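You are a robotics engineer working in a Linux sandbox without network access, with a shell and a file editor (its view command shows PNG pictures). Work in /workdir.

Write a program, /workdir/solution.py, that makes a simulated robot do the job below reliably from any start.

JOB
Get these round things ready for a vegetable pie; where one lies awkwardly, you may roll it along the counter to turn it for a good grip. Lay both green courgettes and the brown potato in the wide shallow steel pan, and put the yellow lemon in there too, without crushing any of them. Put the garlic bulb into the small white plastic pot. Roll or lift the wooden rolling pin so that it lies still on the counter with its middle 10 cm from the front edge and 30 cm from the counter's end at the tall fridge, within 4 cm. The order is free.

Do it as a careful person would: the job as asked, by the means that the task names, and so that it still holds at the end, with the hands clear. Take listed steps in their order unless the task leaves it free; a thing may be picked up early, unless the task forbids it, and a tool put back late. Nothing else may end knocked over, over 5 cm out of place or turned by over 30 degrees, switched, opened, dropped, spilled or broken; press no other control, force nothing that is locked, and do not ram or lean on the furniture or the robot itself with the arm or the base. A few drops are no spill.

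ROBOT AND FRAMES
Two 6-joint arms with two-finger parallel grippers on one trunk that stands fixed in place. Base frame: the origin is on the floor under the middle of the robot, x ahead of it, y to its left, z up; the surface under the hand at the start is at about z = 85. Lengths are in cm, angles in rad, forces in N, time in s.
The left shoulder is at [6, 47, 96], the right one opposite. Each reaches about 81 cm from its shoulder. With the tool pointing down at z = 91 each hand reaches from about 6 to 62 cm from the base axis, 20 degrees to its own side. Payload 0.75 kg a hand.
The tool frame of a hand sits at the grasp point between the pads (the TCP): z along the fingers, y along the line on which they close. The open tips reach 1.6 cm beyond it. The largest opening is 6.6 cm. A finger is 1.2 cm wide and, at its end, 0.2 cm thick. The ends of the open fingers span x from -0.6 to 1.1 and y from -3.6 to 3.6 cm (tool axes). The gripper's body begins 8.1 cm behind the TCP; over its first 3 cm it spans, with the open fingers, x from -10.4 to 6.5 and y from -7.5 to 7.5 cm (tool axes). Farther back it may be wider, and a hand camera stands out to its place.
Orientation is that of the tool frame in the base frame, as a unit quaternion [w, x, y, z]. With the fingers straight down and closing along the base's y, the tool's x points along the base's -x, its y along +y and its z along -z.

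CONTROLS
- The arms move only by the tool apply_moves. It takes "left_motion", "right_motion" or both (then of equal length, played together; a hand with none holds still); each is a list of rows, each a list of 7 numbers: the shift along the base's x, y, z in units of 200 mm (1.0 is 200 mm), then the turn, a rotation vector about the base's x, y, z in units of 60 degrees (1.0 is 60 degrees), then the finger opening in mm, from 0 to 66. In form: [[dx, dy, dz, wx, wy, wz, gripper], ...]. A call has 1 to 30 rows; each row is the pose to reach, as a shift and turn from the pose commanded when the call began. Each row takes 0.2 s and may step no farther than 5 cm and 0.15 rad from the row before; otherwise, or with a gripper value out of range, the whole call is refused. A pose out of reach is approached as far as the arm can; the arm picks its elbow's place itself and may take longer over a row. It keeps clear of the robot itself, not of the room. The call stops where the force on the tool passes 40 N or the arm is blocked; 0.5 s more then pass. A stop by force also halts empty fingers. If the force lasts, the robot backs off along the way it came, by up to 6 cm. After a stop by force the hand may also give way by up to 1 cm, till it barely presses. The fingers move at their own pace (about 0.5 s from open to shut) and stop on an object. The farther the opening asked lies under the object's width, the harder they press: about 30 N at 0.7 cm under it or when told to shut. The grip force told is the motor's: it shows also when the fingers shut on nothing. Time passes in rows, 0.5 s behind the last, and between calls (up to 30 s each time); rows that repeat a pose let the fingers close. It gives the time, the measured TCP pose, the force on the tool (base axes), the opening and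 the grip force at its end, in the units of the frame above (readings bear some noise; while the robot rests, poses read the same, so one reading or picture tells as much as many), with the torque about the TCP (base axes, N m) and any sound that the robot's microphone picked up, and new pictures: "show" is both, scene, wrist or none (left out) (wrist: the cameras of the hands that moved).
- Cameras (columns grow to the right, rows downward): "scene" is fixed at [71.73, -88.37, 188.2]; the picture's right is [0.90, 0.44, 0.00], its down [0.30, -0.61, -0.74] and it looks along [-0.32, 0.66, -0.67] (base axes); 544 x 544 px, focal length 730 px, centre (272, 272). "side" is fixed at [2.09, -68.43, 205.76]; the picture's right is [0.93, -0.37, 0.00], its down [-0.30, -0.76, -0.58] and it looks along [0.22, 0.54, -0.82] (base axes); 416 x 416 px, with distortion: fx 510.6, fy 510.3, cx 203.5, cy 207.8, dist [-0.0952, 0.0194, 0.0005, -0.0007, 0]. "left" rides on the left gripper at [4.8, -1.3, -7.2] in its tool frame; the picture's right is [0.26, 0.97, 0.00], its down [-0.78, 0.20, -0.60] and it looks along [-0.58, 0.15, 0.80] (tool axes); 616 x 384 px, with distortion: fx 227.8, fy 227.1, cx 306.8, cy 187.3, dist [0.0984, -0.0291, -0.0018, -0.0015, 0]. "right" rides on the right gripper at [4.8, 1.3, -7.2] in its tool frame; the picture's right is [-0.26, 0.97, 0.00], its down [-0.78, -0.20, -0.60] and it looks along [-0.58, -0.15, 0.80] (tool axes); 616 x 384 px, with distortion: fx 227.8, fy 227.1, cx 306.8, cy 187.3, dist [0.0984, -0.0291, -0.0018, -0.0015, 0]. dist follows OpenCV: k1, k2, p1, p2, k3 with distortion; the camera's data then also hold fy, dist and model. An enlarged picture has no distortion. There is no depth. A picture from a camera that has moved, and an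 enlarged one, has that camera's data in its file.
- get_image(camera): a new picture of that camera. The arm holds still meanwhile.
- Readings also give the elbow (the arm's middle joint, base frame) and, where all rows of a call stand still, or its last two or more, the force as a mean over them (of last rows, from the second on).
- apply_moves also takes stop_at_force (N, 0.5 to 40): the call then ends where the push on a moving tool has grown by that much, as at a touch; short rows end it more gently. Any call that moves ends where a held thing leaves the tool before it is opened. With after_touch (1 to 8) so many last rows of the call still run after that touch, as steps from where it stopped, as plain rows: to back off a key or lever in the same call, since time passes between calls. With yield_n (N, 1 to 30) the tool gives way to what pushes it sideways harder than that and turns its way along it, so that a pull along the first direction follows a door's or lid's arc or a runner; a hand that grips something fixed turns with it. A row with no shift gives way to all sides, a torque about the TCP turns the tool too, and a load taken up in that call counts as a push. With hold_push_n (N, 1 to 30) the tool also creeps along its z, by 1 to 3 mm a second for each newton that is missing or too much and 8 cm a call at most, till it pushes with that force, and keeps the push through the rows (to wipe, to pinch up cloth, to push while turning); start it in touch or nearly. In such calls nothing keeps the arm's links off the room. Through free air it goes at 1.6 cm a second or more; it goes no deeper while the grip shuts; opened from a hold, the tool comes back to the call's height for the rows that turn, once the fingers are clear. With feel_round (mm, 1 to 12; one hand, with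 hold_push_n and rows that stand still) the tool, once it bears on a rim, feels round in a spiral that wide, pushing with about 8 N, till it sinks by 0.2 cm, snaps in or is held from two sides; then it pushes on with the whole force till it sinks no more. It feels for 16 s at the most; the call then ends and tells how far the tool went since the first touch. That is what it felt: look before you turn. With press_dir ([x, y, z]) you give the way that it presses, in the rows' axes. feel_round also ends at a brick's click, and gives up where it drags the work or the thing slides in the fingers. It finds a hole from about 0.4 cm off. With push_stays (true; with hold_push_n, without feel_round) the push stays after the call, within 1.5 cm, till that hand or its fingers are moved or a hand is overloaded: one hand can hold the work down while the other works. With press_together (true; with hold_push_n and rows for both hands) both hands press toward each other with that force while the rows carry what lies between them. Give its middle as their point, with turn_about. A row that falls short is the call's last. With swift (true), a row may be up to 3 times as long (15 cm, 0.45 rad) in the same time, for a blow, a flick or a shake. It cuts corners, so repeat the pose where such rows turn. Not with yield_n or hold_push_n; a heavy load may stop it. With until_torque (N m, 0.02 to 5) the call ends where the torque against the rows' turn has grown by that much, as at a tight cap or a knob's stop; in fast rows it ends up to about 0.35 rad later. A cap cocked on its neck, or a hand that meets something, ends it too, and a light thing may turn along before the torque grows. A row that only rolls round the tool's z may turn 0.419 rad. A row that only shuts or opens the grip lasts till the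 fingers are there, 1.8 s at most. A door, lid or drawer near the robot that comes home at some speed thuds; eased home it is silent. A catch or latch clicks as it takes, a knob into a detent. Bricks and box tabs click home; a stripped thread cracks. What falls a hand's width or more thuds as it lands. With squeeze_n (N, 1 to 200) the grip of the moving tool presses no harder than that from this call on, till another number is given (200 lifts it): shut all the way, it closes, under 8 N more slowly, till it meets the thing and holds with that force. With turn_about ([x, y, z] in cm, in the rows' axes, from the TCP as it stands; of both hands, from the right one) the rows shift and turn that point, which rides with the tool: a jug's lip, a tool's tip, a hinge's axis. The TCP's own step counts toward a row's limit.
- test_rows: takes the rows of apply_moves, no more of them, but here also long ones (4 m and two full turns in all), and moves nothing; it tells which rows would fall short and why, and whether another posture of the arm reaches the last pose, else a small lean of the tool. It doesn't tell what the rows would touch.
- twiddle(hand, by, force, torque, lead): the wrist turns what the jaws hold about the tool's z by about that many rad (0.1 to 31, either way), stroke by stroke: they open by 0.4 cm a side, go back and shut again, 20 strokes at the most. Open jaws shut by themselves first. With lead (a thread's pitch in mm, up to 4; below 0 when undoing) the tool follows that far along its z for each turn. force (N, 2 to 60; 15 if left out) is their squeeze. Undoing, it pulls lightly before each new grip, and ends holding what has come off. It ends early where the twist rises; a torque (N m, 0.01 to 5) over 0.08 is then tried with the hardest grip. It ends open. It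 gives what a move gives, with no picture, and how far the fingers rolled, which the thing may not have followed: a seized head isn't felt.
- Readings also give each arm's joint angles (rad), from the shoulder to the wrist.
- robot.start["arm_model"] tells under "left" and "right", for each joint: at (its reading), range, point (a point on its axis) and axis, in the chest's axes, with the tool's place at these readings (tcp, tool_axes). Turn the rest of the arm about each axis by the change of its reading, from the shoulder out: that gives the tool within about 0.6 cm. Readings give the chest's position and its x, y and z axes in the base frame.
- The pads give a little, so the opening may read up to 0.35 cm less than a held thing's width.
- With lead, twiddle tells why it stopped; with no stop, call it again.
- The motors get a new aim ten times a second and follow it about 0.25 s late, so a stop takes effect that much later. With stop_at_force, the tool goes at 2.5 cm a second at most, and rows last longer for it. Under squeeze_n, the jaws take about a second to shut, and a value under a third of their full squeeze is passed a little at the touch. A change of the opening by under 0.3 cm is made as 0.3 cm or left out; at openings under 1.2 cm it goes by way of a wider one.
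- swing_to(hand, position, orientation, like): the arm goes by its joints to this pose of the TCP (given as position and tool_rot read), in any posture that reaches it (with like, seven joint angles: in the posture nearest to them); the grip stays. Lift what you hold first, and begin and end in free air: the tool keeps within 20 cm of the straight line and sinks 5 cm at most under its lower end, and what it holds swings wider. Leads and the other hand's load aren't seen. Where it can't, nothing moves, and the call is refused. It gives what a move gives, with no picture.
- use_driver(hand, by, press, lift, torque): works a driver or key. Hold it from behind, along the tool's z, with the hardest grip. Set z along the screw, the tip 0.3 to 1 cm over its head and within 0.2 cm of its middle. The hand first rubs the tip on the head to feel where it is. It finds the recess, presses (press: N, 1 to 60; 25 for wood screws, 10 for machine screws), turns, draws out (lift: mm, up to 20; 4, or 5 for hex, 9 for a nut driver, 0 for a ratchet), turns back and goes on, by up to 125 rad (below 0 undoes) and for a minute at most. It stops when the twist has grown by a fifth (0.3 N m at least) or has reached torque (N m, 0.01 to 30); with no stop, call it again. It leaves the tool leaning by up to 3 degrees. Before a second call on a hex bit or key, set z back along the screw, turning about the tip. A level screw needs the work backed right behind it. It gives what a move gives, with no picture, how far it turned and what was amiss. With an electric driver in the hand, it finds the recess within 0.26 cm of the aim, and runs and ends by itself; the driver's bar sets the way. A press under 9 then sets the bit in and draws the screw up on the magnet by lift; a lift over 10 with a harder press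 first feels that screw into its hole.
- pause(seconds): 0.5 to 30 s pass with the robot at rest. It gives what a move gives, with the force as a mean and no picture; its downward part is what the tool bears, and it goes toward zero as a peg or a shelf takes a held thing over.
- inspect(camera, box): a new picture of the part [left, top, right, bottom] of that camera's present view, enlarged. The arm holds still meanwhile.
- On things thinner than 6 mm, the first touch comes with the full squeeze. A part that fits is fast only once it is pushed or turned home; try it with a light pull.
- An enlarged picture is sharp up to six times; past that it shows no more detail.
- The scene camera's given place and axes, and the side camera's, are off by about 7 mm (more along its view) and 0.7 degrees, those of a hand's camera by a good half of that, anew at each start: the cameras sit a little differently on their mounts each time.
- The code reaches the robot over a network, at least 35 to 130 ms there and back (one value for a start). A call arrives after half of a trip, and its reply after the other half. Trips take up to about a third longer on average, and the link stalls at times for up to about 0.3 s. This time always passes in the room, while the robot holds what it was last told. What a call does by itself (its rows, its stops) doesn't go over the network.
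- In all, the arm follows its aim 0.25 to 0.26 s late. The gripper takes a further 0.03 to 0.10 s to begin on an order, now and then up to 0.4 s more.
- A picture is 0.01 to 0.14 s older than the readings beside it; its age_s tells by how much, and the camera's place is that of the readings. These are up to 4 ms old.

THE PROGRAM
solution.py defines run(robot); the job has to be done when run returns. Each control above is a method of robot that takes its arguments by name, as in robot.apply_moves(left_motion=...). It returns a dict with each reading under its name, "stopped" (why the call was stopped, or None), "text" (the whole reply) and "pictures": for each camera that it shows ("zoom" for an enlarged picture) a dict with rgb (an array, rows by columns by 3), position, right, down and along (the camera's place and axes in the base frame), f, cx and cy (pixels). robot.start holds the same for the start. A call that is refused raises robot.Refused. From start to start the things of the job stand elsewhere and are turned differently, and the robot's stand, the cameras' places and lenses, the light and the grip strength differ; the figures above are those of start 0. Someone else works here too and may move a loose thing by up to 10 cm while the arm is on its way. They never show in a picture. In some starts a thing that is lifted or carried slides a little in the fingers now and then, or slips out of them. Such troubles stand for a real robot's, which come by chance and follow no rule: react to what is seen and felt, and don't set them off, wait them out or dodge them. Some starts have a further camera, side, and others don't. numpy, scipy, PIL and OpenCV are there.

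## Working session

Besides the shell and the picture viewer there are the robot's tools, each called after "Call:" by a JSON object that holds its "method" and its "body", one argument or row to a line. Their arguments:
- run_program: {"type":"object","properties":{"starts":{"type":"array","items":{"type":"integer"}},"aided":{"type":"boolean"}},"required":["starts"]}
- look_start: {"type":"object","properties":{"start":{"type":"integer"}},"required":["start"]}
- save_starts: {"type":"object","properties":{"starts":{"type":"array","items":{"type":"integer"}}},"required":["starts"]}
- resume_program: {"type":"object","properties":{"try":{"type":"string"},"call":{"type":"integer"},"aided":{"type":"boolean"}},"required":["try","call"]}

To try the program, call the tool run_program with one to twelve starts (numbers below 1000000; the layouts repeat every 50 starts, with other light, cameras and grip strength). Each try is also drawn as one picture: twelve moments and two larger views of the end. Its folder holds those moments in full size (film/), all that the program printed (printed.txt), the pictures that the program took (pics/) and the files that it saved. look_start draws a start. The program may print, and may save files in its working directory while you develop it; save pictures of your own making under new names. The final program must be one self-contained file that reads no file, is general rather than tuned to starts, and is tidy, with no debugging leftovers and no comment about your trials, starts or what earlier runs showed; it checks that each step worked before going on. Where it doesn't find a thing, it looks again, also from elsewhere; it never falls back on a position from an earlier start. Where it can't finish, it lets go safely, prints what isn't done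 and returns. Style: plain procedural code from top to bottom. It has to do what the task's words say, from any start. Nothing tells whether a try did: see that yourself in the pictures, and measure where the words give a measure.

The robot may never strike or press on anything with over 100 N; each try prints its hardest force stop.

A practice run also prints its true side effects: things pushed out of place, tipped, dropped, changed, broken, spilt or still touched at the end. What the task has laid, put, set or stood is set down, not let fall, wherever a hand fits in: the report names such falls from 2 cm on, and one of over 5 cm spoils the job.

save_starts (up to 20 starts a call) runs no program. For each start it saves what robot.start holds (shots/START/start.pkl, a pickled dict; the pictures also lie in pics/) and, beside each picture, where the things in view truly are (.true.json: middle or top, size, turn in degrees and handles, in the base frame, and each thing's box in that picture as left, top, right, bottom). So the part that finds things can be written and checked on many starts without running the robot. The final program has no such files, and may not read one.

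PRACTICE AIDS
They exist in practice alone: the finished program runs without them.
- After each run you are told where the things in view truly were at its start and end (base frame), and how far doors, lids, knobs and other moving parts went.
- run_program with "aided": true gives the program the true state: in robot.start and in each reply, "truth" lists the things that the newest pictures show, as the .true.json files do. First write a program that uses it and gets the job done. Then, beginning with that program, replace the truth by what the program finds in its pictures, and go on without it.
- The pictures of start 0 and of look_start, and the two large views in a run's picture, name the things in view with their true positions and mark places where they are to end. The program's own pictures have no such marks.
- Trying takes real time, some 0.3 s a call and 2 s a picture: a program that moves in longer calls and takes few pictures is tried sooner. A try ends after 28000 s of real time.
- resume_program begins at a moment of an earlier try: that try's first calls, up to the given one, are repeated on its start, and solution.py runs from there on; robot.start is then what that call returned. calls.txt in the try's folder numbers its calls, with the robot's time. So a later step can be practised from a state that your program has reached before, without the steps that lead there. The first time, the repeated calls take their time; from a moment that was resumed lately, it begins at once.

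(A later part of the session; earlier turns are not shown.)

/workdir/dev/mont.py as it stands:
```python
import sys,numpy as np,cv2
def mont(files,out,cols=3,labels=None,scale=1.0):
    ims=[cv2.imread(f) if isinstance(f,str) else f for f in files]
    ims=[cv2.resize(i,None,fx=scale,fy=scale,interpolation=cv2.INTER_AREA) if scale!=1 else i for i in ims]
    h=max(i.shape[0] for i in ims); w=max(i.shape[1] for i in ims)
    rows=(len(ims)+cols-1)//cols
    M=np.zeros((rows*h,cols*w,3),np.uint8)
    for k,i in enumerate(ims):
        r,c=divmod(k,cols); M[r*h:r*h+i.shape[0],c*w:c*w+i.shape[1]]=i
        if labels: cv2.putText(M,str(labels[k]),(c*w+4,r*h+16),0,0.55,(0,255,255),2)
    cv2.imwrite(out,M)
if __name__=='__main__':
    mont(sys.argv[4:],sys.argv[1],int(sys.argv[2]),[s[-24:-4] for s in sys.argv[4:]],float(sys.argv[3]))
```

View /workdir/dev/m1.jpg

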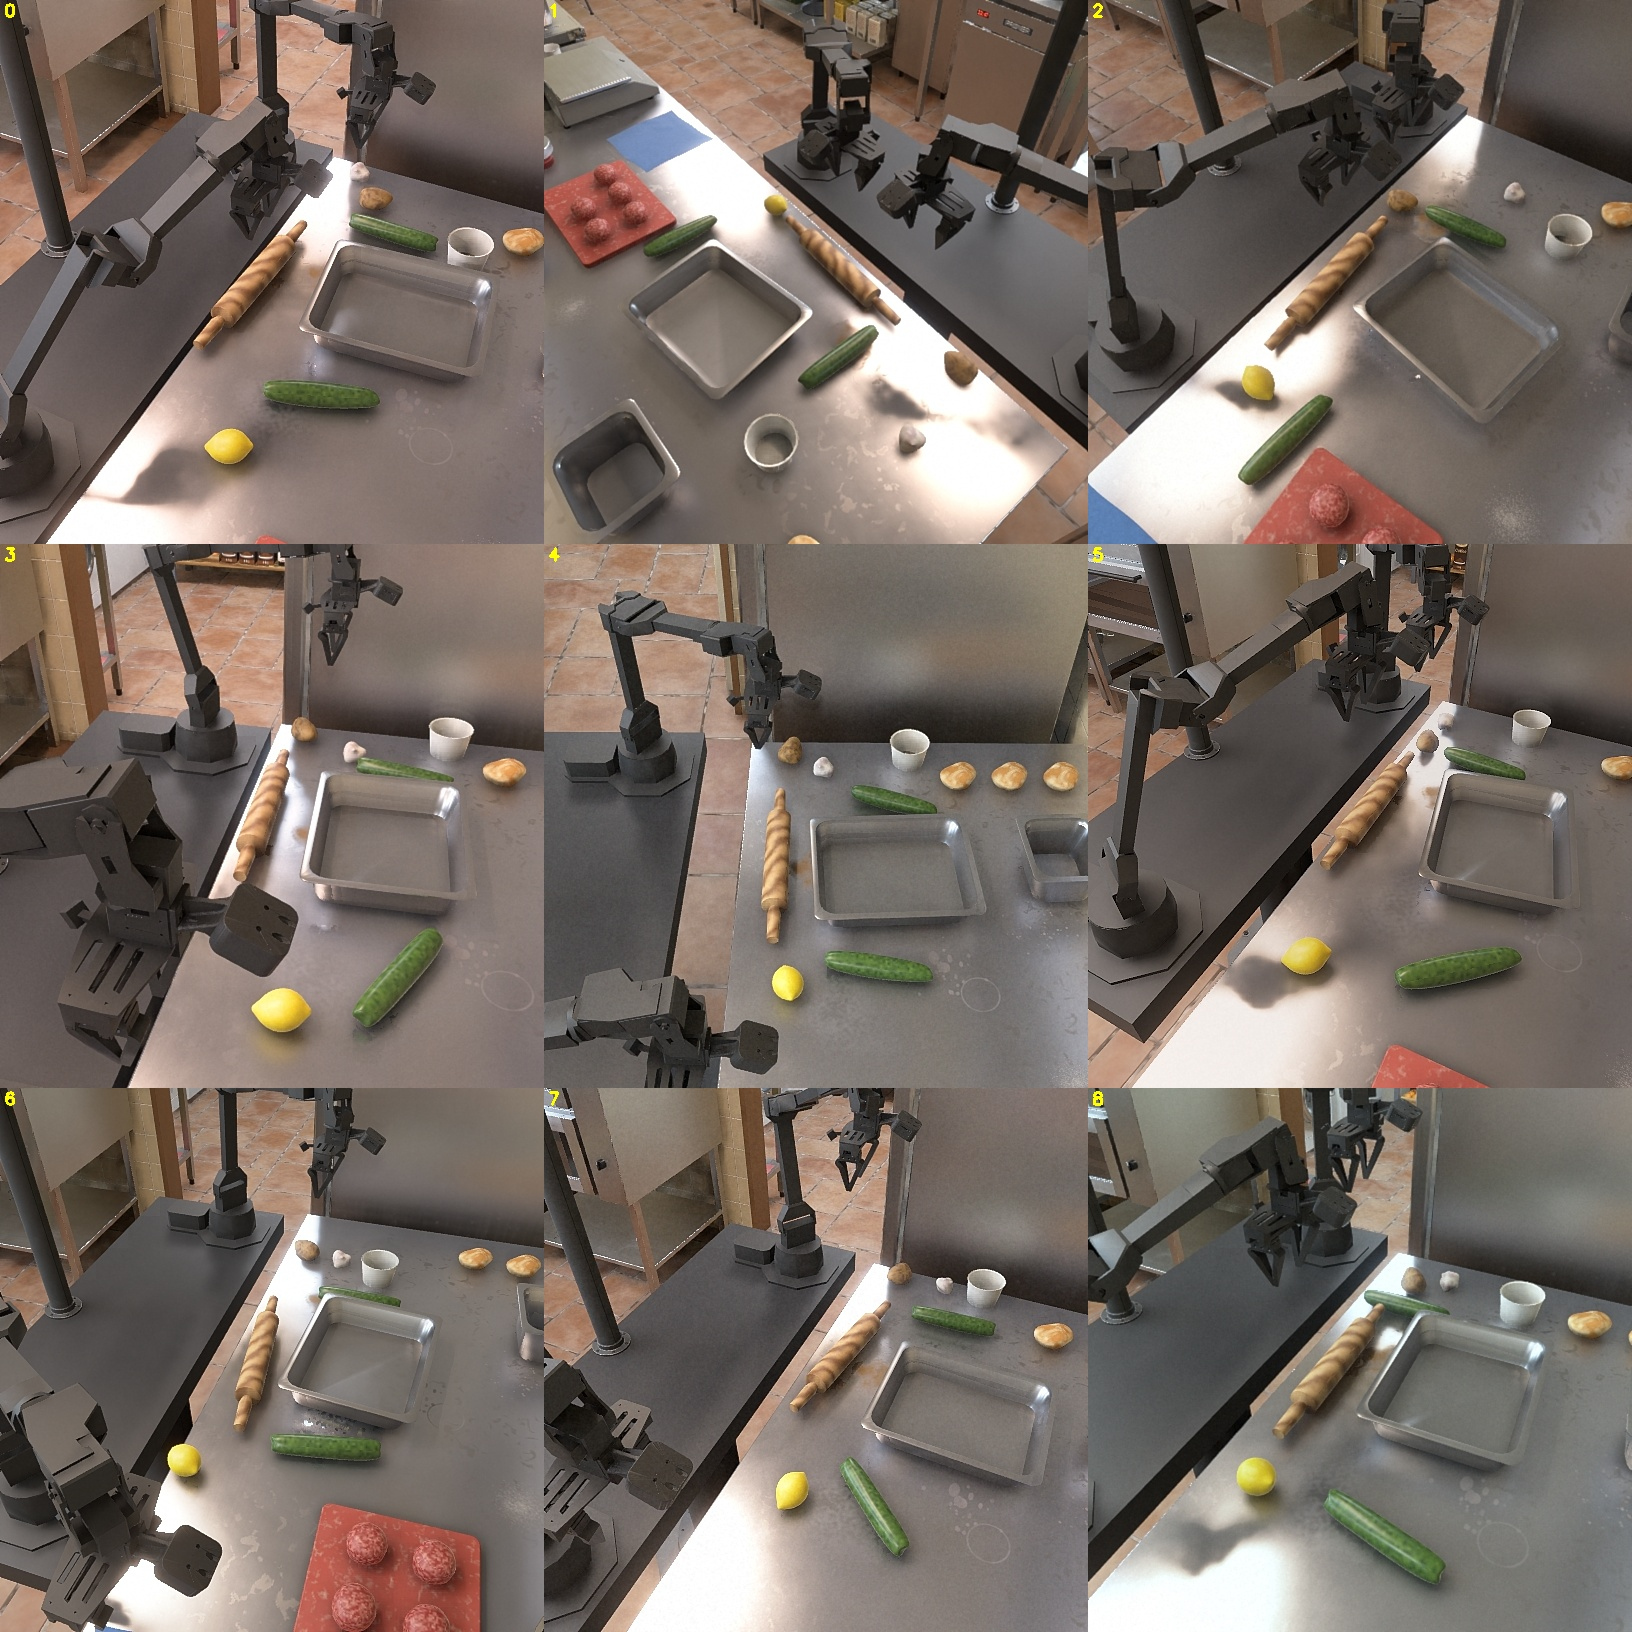

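View /workdir/dev/m2.jpg

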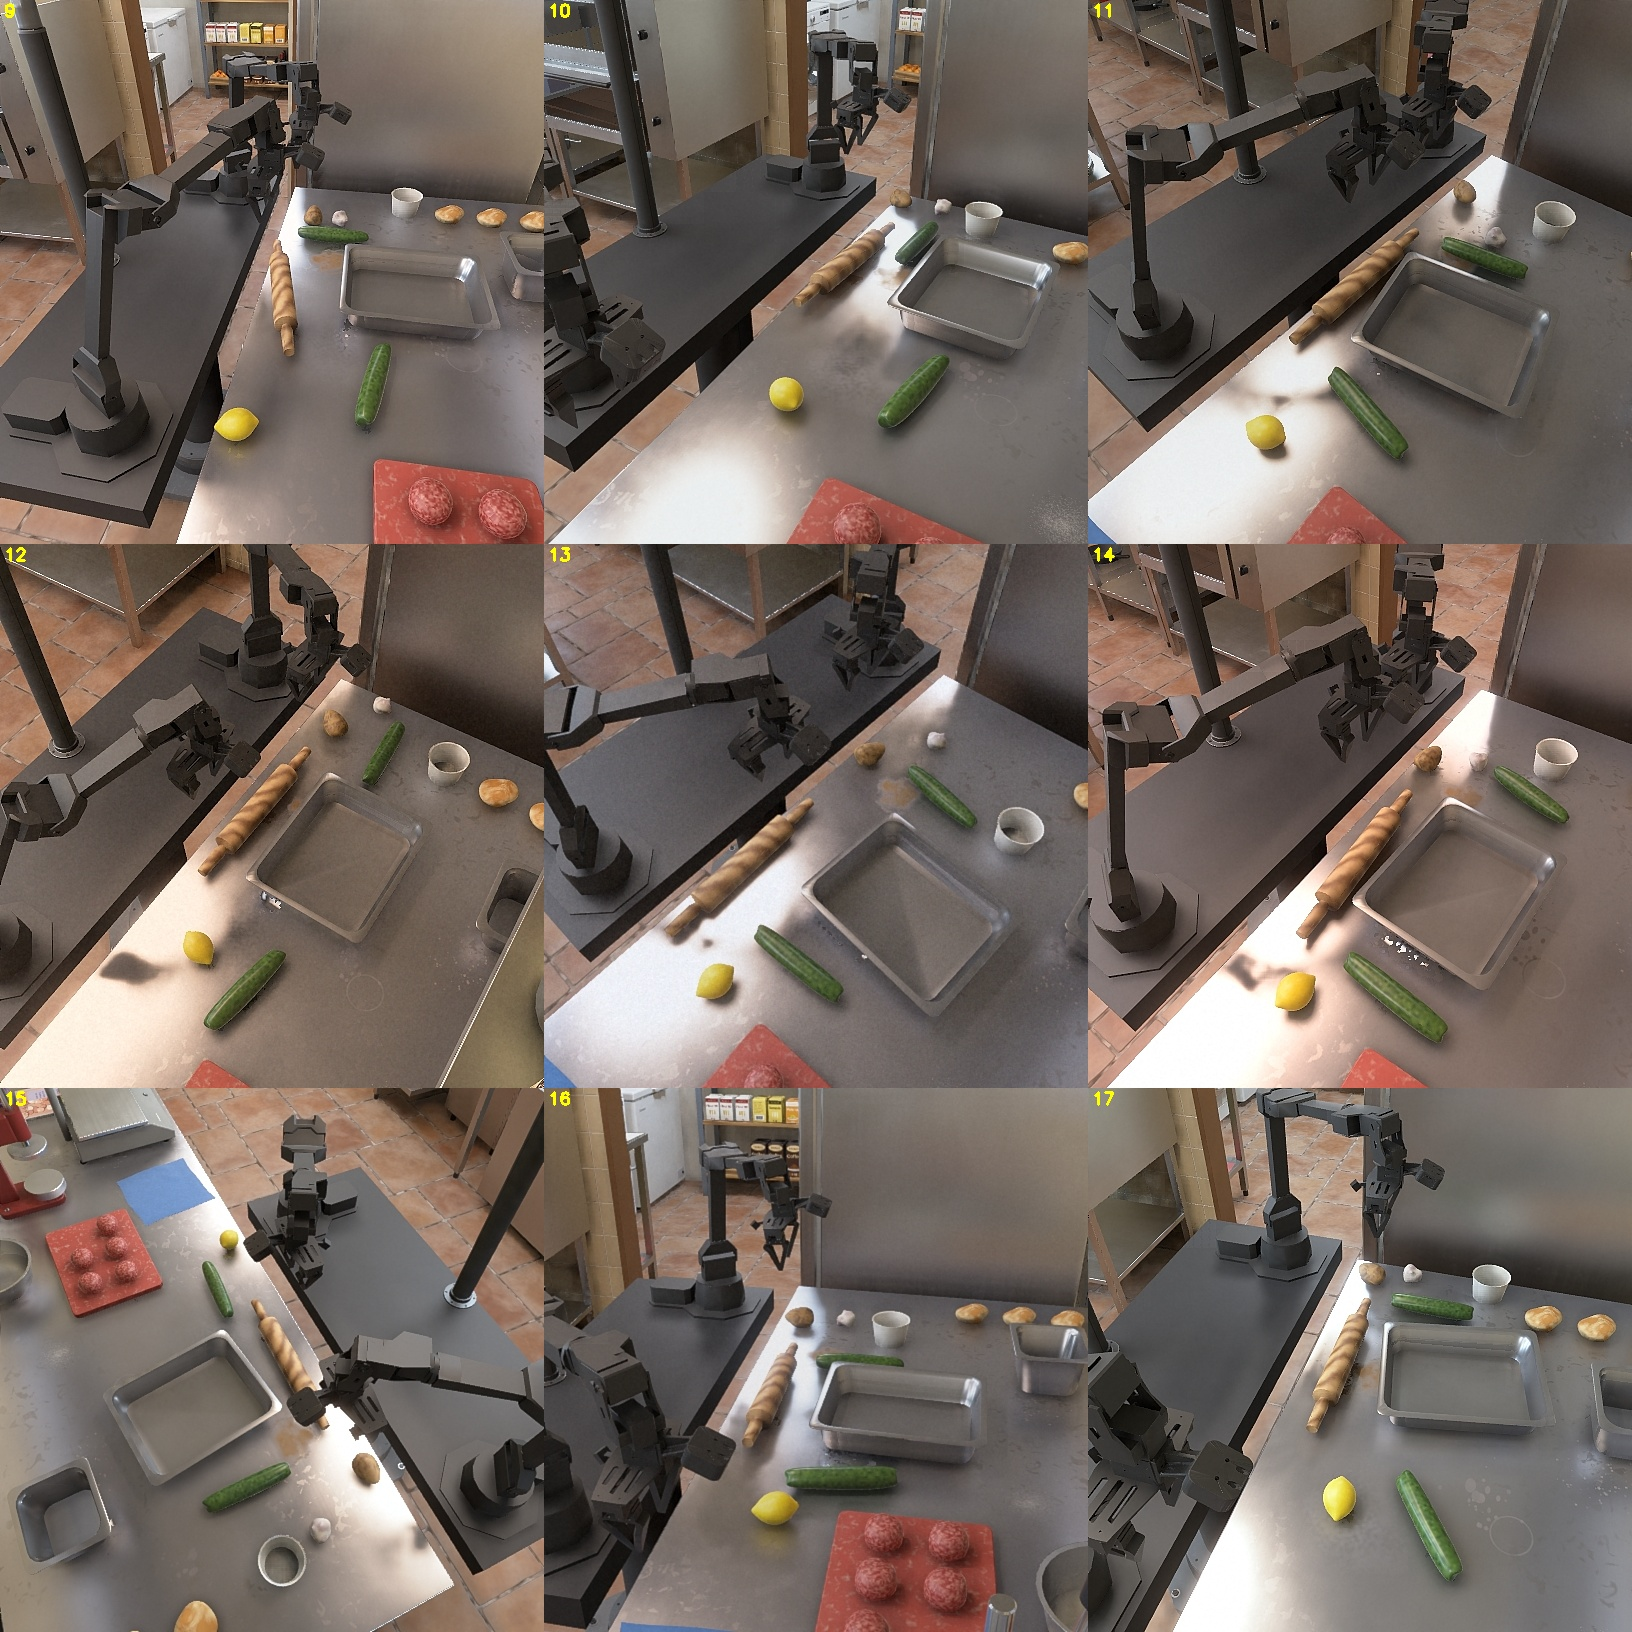

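```bash
cd /workdir; cat > dev/common.py <<'E'
import json,pickle,glob,numpy as np,cv2
def load(i):
    d=pickle.load(open(f'/workdir/shots/{i}/start.pkl','rb'))
    seen={}
    for f in glob.glob(f'/workdir/shots/{i}/pics/*.true.json'):
        for t in json.load(open(f))['things']:
            seen[(t['name'],tuple(t.get('centre',t.get('top'))))]=t
    return d,list(seen.values())
E
python3 - <<'E'
import sys; sys.path.insert(0,'dev')
from common import *
for i in range(20):
    d,T=load(i)
    c=[t for t in T if t['name']=='cooled counter top'][0]
    ex,ey=c['top'][0]-41,c['top'][1]+95
    s=f"{i:2d} edge {ex:.0f} end {ey:.0f} yaw{c['yaw']:.0f} z{c['top'][2]:.0f}|"
    for n,a in [('rolling pin','pin'),('wide steel pan','pan'),('courgette','c'),('unpeeled potato','pot8'),('garlic','g'),('deli pot','cup'),('lemon','l')]:
        for t in T:
            if t['name']==n: s+=f" {a}({t['centre'][0]-ex:.0f},{t['centre'][1]-ey:.0f},{t['yaw']%180:.0f})"
    print(s)
sz={}
for i in range(20):
    for t in load(i)[1]: sz.setdefault(t['name'],set()).add(tuple(t.get('size',())))
print(sz)
E
```

```text
 0 edge 20 end 55 yaw-90 z85| pin(4,-50,86) pan(32,-47,6) c(26,-70,21) c(23,-24,0) pot8(16,-14,18) g(9,-6,87) cup(39,-24,94) l(17,-86,21)
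 1 edge 25 end 50 yaw-90 z85| pin(6,-58,89) pan(36,-62,100) c(30,-90,2) c(21,-39,2) pot8(4,-23,104) g(22,-18,51) cup(42,-32,161) l(6,-84,104)
 2 edge 20 end 55 yaw-90 z85| pin(8,-69,93) pan(35,-63,171) c(23,-99,85) c(22,-39,6) pot8(6,-40,22) g(26,-22,95) cup(42,-30,133) l(12,-95,167)
 3 edge 20 end 60 yaw-90 z85| pin(4,-38,91) pan(27,-44,92) c(31,-72,62) c(29,-20,168) pot8(7,-6,130) g(18,-13,100) cup(38,-5,152) l(16,-82,1)
 4 edge 30 end 55 yaw-90 z85| pin(8,-40,90) pan(31,-44,3) c(28,-66,171) c(33,-23,162) pot8(10,-6,83) g(18,-12,65) cup(38,-7,99) l(11,-70,101)
 5 edge 25 end 50 yaw-90 z85| pin(4,-53,90) pan(30,-52,102) c(32,-82,41) c(20,-28,178) pot8(5,-26,105) g(5,-14,5) cup(26,-9,52) l(11,-91,33)
 6 edge 25 end 60 yaw-90 z85| pin(7,-67,98) pan(28,-62,86) c(26,-86,12) c(23,-40,0) pot8(6,-23,164) g(16,-24,116) cup(26,-28,166) l(3,-96,147)
 7 edge 25 end 55 yaw-90 z85| pin(7,-39,81) pan(35,-48,0) c(26,-72,141) c(26,-18,3) pot8(9,-6,75) g(21,-5,176) cup(31,-5,98) l(12,-76,81)
 8 edge 25 end 50 yaw-90 z85| pin(8,-48,90) pan(31,-46,92) c(30,-77,168) c(12,-25,2) pot8(10,-14,138) g(17,-11,18) cup(34,-15,16) l(10,-77,166)
 9 edge 25 end 50 yaw-90 z85| pin(6,-58,104) pan(36,-54,1) c(28,-81,80) c(16,-31,2) pot8(9,-22,103) g(17,-22,49) cup(36,-12,84) l(4,-95,13)
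10 edge 30 end 50 yaw-90 z85| pin(5,-44,84) pan(34,-44,89) c(33,-74,81) c(15,-28,86) pot8(3,-7,154) g(14,-6,171) cup(26,-11,167) l(15,-86,145)
11 edge 25 end 50 yaw-90 z85| pin(4,-62,90) pan(27,-61,11) c(24,-84,170) c(20,-39,12) pot8(5,-22,150) g(19,-31,96) cup(27,-19,46) l(14,-98,16)
12 edge 25 end 55 yaw-90 z85| pin(6,-47,88) pan(28,-49,90) c(27,-82,81) c(22,-18,95) pot8(7,-16,157) g(14,-4,62) cup(36,-14,148) l(15,-81,161)
13 edge 25 end 50 yaw-90 z85| pin(4,-77,91) pan(35,-64,176) c(26,-85,4) c(24,-36,171) pot8(4,-37,69) g(13,-23,76) cup(41,-35,176) l(18,-97,78)
14 edge 25 end 55 yaw-90 z85| pin(7,-69,94) pan(27,-64,87) c(27,-88,176) c(28,-33,164) pot8(3,-35,90) g(13,-29,173) cup(28,-21,101) l(14,-97,77)
15 edge 25 end 60 yaw-90 z85| pin(8,-59,90) pan(33,-57,9) c(15,-88,87) c(30,-34,1) pot8(4,-27,101) g(20,-20,166) cup(29,-18,37) l(5,-104,38)
16 edge 25 end 60 yaw-90 z85| pin(8,-62,90) pan(36,-67,179) c(27,-88,12) c(24,-46,7) pot8(6,-25,33) g(18,-24,128) cup(29,-30,169) l(18,-99,11)
17 edge 25 end 50 yaw-90 z85| pin(8,-40,90) pan(33,-40,11) c(32,-73,127) c(23,-17,0) pot8(6,-8,174) g(16,-5,102) cup(35,-6,138) l(17,-73,99)
18 edge 25 end 55 yaw-90 z85| pin(4,-37,96) pan(36,-40,10) c(34,-66,55) c(23,-17,173) pot8(9,-9,175) g(19,-6,107) cup(35,-4,161) l(4,-67,72)
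19 edge 20 end 55 yaw-90 z85| pin(7,-71,85) pan(35,-70,83) c(20,-102,66) c(23,-45,0) pot8(6,-33,147) g(16,-28,80) cup(29,-34,164) l(8,-110,18)
{'courgette': {(20.0, 4.2, 4.1)}, 'wide steel pan': {(32.5, 26.5, 6.5)}, 'unpeeled potato': {(7.5, 5.8, 4.8)}, 'garlic': {(4.8, 5.0, 4.5)}, 'deli pot': {(9.2, 8.8, 6.1)}, 'lemon': {(7.9, 5.6, 5.4)}, 'rolling pin': {(40.0, 5.2, 5.2)}, 'cooled counter top': {(184.0, 78.0)}, 'burger bun': {()}, 'mince portion': {(6.0, 6.0, 4.2)}, 'wiping cloth': {()}, 'prep board': {(34.0, 25.0, 1.8)}, 'burger press ram': {()}}
```

```bash
cd /workdir; cat > solution.py <<'E'
import numpy as np, pickle
from scipy.spatial.transform import Rotation as Rot
def quat(q): return Rot.from_quat([q[1],q[2],q[3],q[0]])
DOWN=Rot.from_matrix(np.diag([-1.,1,-1]))
def run(robot):
    log=[robot.start]
    cmd={h:[np.array(robot.start[h+'_position']),quat(robot.start[h+'_tool_rot'])] for h in('left','right')}
    def go(h,p,R,g=66,show='wrist',step=3.0):
        p=np.array(p,float); d=p-cmd[h][0]; w=(R*cmd[h][1].inv()).as_rotvec()
        n=int(max(np.linalg.norm(d)/step,np.linalg.norm(w)/0.13))+1
        rows=[[*(d*k/n/20),*(w*k/n/np.radians(60)),g] for k in list(range(1,n+1))+[n]]
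        r=robot.apply_moves(**{h+'_motion':[[float(x) for x in q] for q in rows]},show=show)
        cmd[h]=[p,R]; r['cmd']=(h,p,R.as_matrix()); log.append(dict(r))
        print(h,p,'err',np.round(np.array(r[h+'_position'])-p,2),np.round(np.degrees((quat(r[h+'_tool_rot'])*R.inv()).as_rotvec()),1),r[h+'_contact_force'],r['stopped'],r['time'])
        return r
    def yaw(a,t=0): return Rot.from_euler('z',a,degrees=True)*Rot.from_euler('y',-t,degrees=True)*DOWN
    r=go('right',[30,-40,112],DOWN); print(r['text']); print(list(r))
    r=robot.inspect(camera='scene',box=[320,130,520,330]); log.append(dict(r)); print(r['text']); print({k:(v if k!='rgb' else v.shape) for k,v in r['pictures']['zoom'].items()})
    r=robot.get_image(camera='scene'); log.append(dict(r)); print(r['text'],list(r))
    go('right',[40,-30,105],yaw(26),show='both')
    log.append(dict(robot.inspect(camera='scene',box=[130,170,370,410])))
    go('right',[40,-30,105],yaw(116),show='both')
    log.append(dict(robot.inspect(camera='scene',box=[130,170,370,410])))
    go('right',[40,-30,105],yaw(116),g=0,show='both')
    log.append(dict(robot.inspect(camera='scene',box=[130,170,370,410])))
    go('right',[37.2,-31.2,100],yaw(21))
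    go('right',[37.2,-31.2,95],yaw(21))
    go('left',[35,35,115],yaw(0,-25))
    go('left',[45,35,110],yaw(0,-25))
    go('left',[35,35,105],yaw(0))
    go('left',[35,35,105],yaw(-60))
    go('left',[35,35,105],yaw(60))
    go('left',[35.8,41.1,100],yaw(18))
    go('left',[35.8,41.1,95],yaw(18))
    log.append(dict(robot.inspect(camera='left',box=[200,40,420,260])))
    go('left',[43,31.4,96],yaw(0))
    go('left',[59.4,30.6,100],yaw(-17))
    go('left',[52,5,102],yaw(-42,20))
    print(robot.test_rows(left_motion=[[1,0,0,0,0,0,66]]))
    go('left',[25,40,118],yaw(60,0))
    pickle.dump(log,open('log.pkl','wb'))
E
```

```text
(no output)
```

Call:
{"method": "run_program", "body": {
  "starts": [0],
  "aided": true
}}

```text
start 0: the program ran to its end; ended at 40 s after 24 calls; force stops 0; side effects: none; picture: runs/002_start0/film.png
truly, at the start (base frame, cm): courgette middle [46.2, -14.9, 87.1], turned -159.0 degrees; wide steel pan middle [52.5, 8.1, 88.2], turned -174.0 degrees; courgette middle [43.0, 31.4, 87.1], turned 0.0 degrees; unpeeled potato middle [35.8, 41.1, 87.4], turned 18.0 degrees; garlic middle [29.1, 48.8, 87.1], turned -93.0 degrees; deli pot middle [59.4, 30.6, 88.1], turned -86.0 degrees; lemon middle [37.2, -31.2, 87.6], turned -159.0 degrees; rolling pin middle [23.6, 5.0, 87.6], turned 86.0 degrees; cooled counter top top [61.0, -40.0, 85.0], turned -90.0 degrees; burger bun middle [68.7, 40.6, 87.1]
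truly, at the end (base frame, cm): courgette middle [46.2, -14.9, 87.1], turned -159.0 degrees; wide steel pan middle [52.5, 8.1, 88.2], turned -174.0 degrees; courgette middle [43.0, 31.4, 87.1], turned 0.0 degrees; unpeeled potato middle [35.8, 41.1, 87.4], turned 18.0 degrees; garlic middle [29.1, 48.8, 87.1], turned -93.0 degrees; deli pot middle [59.4, 30.6, 88.1], turned -86.0 degrees; lemon middle [37.2, -31.2, 87.6], turned -159.0 degrees; rolling pin middle [23.6, 5.0, 87.6], turned 86.0 degrees; cooled counter top top [61.0, -40.0, 85.0], turned -90.0 degrees; mince portion middle [56.0, -48.0, 88.9], turned -174.0 degrees; mince portion middle [56.0, -58.0, 88.9], turned 67.0 degrees; mince portion middle [66.0, -48.0, 88.9], turned 175.0 degrees; prep board middle [61.0, -58.0, 85.9], turned -88.0 degrees; mince portion middle [66.0, -58.0, 88.9], turned -101.0 degrees
truly, parts that move: top cold drawer slides from 0 (shut) to 460 (open) mm: 0 at the start, 0 to 0 on the way, 0 at the end
is stretched; short by 18.5 cm and 0.0 rad; no clear posture reaches the last pose from here)', 'left hand would fall short': 'row 1 (row 1: the arm is stretched; short by 18.5 cm and 0.0 rad; no clear posture reaches the last pose from here)', 'truth': [{'name': 'courgette', 'centre': [46.2, -14.9, 87.1], 'size': [20.0, 4.2, 4.1], 'yaw': -159.0, 'tilt': 0, 'foot_top_z': [85.0, 89.1]}, {'name': 'wide steel pan', 'centre': [52.5, 8.1, 88.2], 'size': [32.5, 26.5, 6.5], 'yaw': -174.0, 'tilt': 0, 'foot_top_z': [85.0, 91.5]}, {'name': 'courgette', 'centre': [43.0, 31.4, 87.1], 'size': [20.0, 4.2, 4.1], 'yaw': 0.0, 'tilt': 0, 'foot_top_z': [85.0, 89.1]}, {'name': 'unpeeled potato', 'centre': [35.8, 41.1, 87.4], 'size': [7.5, 5.8, 4.8], 'yaw': 18.0, 'tilt': 0, 'foot_top_z': [85.0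, 89.8]}, {'name': 'garlic', 'centre': [29.1, 48.8, 87.1], 'size': [4.8, 5.0, 4.5], 'yaw': -93.0, 'tilt': 45, 'foot_top_z': [83.7, 90.5]}, {'name': 'deli pot', 'centre': [59.4, 30.6, 88.1], 'size': [9.2, 8.8, 6.1], 'yaw': -86.0, 'tilt': 0, 'foot_top_z': [85.0, 91.1]}, {'name': 'lemon', 'centre': [37.2, -31.2, 87.6], 'size': [7.9, 5.6, 5.4], 'yaw': -159.0, 'tilt': 22, 'foot_top_z': [83.6, 91.6]}, {'name': 'rolling pin', 'centre': [23.6, 5.0, 87.6], 'size': [40.0, 5.2, 5.2], 'yaw': 86.0, 'tilt': 0, 'foot_top_z': [85.0, 90.2]}, {'name': 'cooled counter top', 'top': [61.0, -40.0, 85.0], 'size': [184.0, 78.0], 'yaw': -90.0}, {'name': 'mince portion', 'centre': [56.0, -48.0, 88.9], 'size': [6.0, 6.0, 4.2], 'yaw': -174.0, 'tilt': 0, 'foot_top_z': [86.8, 91.0]}, {'name': 'mince portion', 'centre': [56.0, -58.0, 88.9], 'size': [6.0, 6.0, 4.2], 'yaw': 67.0, 'tilt': 0, 'foot_top_z': [86.8, 91.0]}, {'name': 'mince portion', 'centre': [66.0, -48.0, 88.9], 'size': [6.0, 6.0, 4.2], 'yaw': 175.0, 'tilt': 0, 'foot_top_z': [86.8, 91.0]}, {'name': 'small steel pan', 'centre': [85.0, 12.0, 90.0], 'size': [17.6, 16.2, 10.0], 'yaw': -87.0, 'tilt': 0, 'foot_top_z': [85.0, 95.0]}, {'name': 'prep board', 'centre': [61.0, -58.0, 85.9], 'size': [34.0, 25.0, 1.8], 'yaw': -88.0, 'tilt': 0, 'foot_top_z': [85.0, 86.8]}, {'name': 'mince portion', 'centre': [66.0, -58.0, 88.9], 'size': [6.0, 6.0, 4.2], 'yaw': -101.0, 'tilt': 0, 'foot_top_z': [86.8, 91.0]}, {'name': 'burger bun', 'centre': [68.7, 40.6, 87.1], 'corners': [[72.8, 40.8, 87.6], [70.9, 44.3, 87.6], [64.8, 41.8, 87.0], [67.2, 36.5, 87.6]], 'top_z': 89.3}], 'pictures': {}}
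left [ 25.  40. 118.] err [ 0.38 -0.87 -0.67] [ 3.8 -1.5 -0.4] [7.5, -4.8, 5.5] None 39.9
```

```bash
cd /workdir; ls runs/002_start0 runs/002_start0/pics | head -100 | tr '\n' ' '; cut -c1-260 runs/002_start0/printed.txt
```

```text
runs/002_start0: calls.txt film film.png log.pkl pics printed.txt solution.py  runs/002_start0/pics: 000_left.json 000_left.png 000_right.json 000_right.png 000_scene.json 000_scene.png 000_side.json 000_side.png 001_right.json 001_right.png 002_zoom.json 002_zoom.png 003_scene.json 003_scene.png 004_right.json 004_right.png 004_scene.json 004_scene.png 005_zoom.json 005_zoom.png 006_right.json 006_right.png 006_scene.json 006_scene.png 007_zoom.json 007_zoom.png 008_right.json 008_right.png 008_scene.json 008_scene.png 009_zoom.json 009_zoom.png 010_right.json 010_right.png 011_right.json 011_right.png 012_left.json 012_left.png 014_left.json 014_left.png 015_left.json 015_left.png 016_left.json 016_left.png 018_left.json 018_left.png 019_left.json 019_left.png 021_left.json 021_left.png 022_zoom.json 022_zoom.png 023_left.json 023_left.png 024_left.json 024_left.png 025_left.json 025_left.png 028_left.json 028_left.png right [ 30. -40. 112.] err [0.37 0.09 0.49] [ 0.7  0.5 -0.1] [11.4, 3.8, 5.6] None 3.4
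time: 3.4
left_position: [35.28, 30.17, 110.13]
left_tool_rot: [-0.005, 0.0, 1.0, 0.003]
left_contact_force: [1.1, -1.1, 2.2]
left_torque: [0.23, 0.21, 0.05]
left_opening: 6.6
left_finger_force: 0.0
left_joint angles: [0.522, -0.058, 0.0, 1.499, 0.0, 1.71, 0.52]
left_elbow: [9.69, 44.89, 126.31]
right_position: [30.37, -39.91, 112.49]
right_tool_rot: [-0.004, 0.001, 1.0, 0.006]
right_contact_force: [11.4, 3.8, 5.6]
right_torque: [0.01, -0.48, -0.04]
right_opening: 6.6
right_finger_force: 0.0
right_joint angles: [0.272, -0.323, 0.0, 1.688, 0.014, 1.782, 0.276]
right_elbow: [2.28, -47.98, 126.3]
right joints allow a turn about the tool's z of: [2.793, -3.316]
chest position: [-0.01, -0.01, 95.98]
chest axes: [[1.0, 0.0, 0.0], [0.0, 1.0, 0.0], [0.0, 0.0, 1.0]]
['stopped', 'text', 'time', 'left_position', 'left_tool_rot', 'left_contact_force', 'left_torque', 'left_opening', 'left_finger_force', 'left_joint angles', 'left_elbow', 'right_position', 'right_tool_rot', 'right_contact_force', 'right_torque', 'right_opening
2.72 times; it has an f, cx and cy of its own
{'position': array([ 71.73, -88.37, 188.2 ]), 'right': array([0.8992, 0.4376, 0.    ]), 'down': array([ 0.2953, -0.6069, -0.7379]), 'along': array([-0.3229,  0.6635, -0.6749]), 'f': 1987.0, 'cx': -130.6, 'cy': 386.2, 'age_s': 0.084, 'rgb': (544, 544, 3)}
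taken ['stopped', 'text', 'taken', 'truth', 'pictures']
right [ 40. -30. 105.] err [-0.19 -0.38  0.71] [ 1.1  0.7 -0.3] [-11.9, -6.5, -5.7] None 5.5
right [ 40. -30. 105.] err [-0.22 -0.25  0.64] [-0.3  1.9 -0.2] [-10.3, -5.4, -6.2] None 9.0
right [ 40. -30. 105.] err [-0.22 -0.25  0.63] [-0.4  2.2 -0.2] [-11.5, -5.7, -7.0] None 10.4
right [ 37.2 -31.2 100. ] err [-0.09 -0.23 -0.04] [0.5 1.8 0.3] [13.5, 7.2, 3.1] None 13.9
right [ 37.2 -31.2  95. ] err [-0.14 -0.27  1.18] [1.3 0.1 0.1] [0.7, 0.7, 5.4] None 15.1
left [ 35.  35. 115.] err [-0.1  -0.55 -0.57] [-0.2 -3.4  0. ] [-17.5, 4.9, -14.0] None 16.5
left [ 45.  35. 110.] err [-0.2  -0.44 -0.74] [-0.2 -3.2  0. ] [-16.3, 4.2, -7.6] None 18.0
left [ 35.  35. 105.] err [ 0.23 -0.73 -1.19] [ 0.2 -2.2 -0.1] [14.5, -5.4, 5.1] None 19.6
left [ 35.  35. 105.] err [-0.25 -0.51 -1.05] [-3.2 -0.1 -0.2] [-6.3, 1.6, -8.8] None 22.2
left [ 35.  35. 105.] err [-0.33 -0.46 -0.66] [ 3.4 -1.7 -0.3] [-10.1, 5.2, -6.6] None 26.4
left [ 35.8  41.1 100. ] err [ 0.01 -0.64 -0.81] [ 1.3 -2.3 -0. ] [13.4, -3.8, 4.8] None 28.3
left [35.8 41.1 95. ] err [-0.22 -0.58 -0.27] [ 0.9 -3.9 -0.3] [3.1, -0.9, 8.3] None 29.5
left [43.  31.4 96. ] err [-0.44 -0.3  -0.77] [ 0.  -3.   0.3] [-14.6, 7.5, -4.5] None 31.3
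left [ 59.4  30.6 100. ] err [-0.35 -0.75 -0.97] [-1.1 -2.7 -0.1] [-33.2, 9.3, -11.2] None 33.3
left [ 52.   5. 102.] err [-0.03 -0.37 -1.04] [-2.2 -1.6  0.1] [-23.6, 22.2, -10.5] None 35.9
{'stopped': None, 'text': 'left hand would fall short: row 1 (row 1: the arm is stretched; short by 18.5 cm and 0.0 rad; no clear posture reaches the last pose from here)', 'left hand would fall short': 'row 1 (row 1: the arm is stretched; short by 18.5 cm and
left [ 25.  40. 118.] err [ 0.38 -0.87 -0.67] [ 3.8 -1.5 -0.4] [7.5, -4.8, 5.5] None 39.9
```

```bash
cd /workdir; P=runs/002_start0/pics; python3 dev/mont.py dev/a.jpg 2 1 $P/002_zoom.png $P/005_zoom.png $P/007_zoom.png $P/009_zoom.png;  python3 dev/mont.py dev/b.jpg 3 1 $P/008_right.png $P/010_right.png $P/011_right.png $P/012_left.png $P/014_left.png $P/018_left.png $P/019_left.png $P/021_left.png $P/023_left.png $P/024_left.png $P/025_left.png $P/028_left.png
```

```text
(no output)
```

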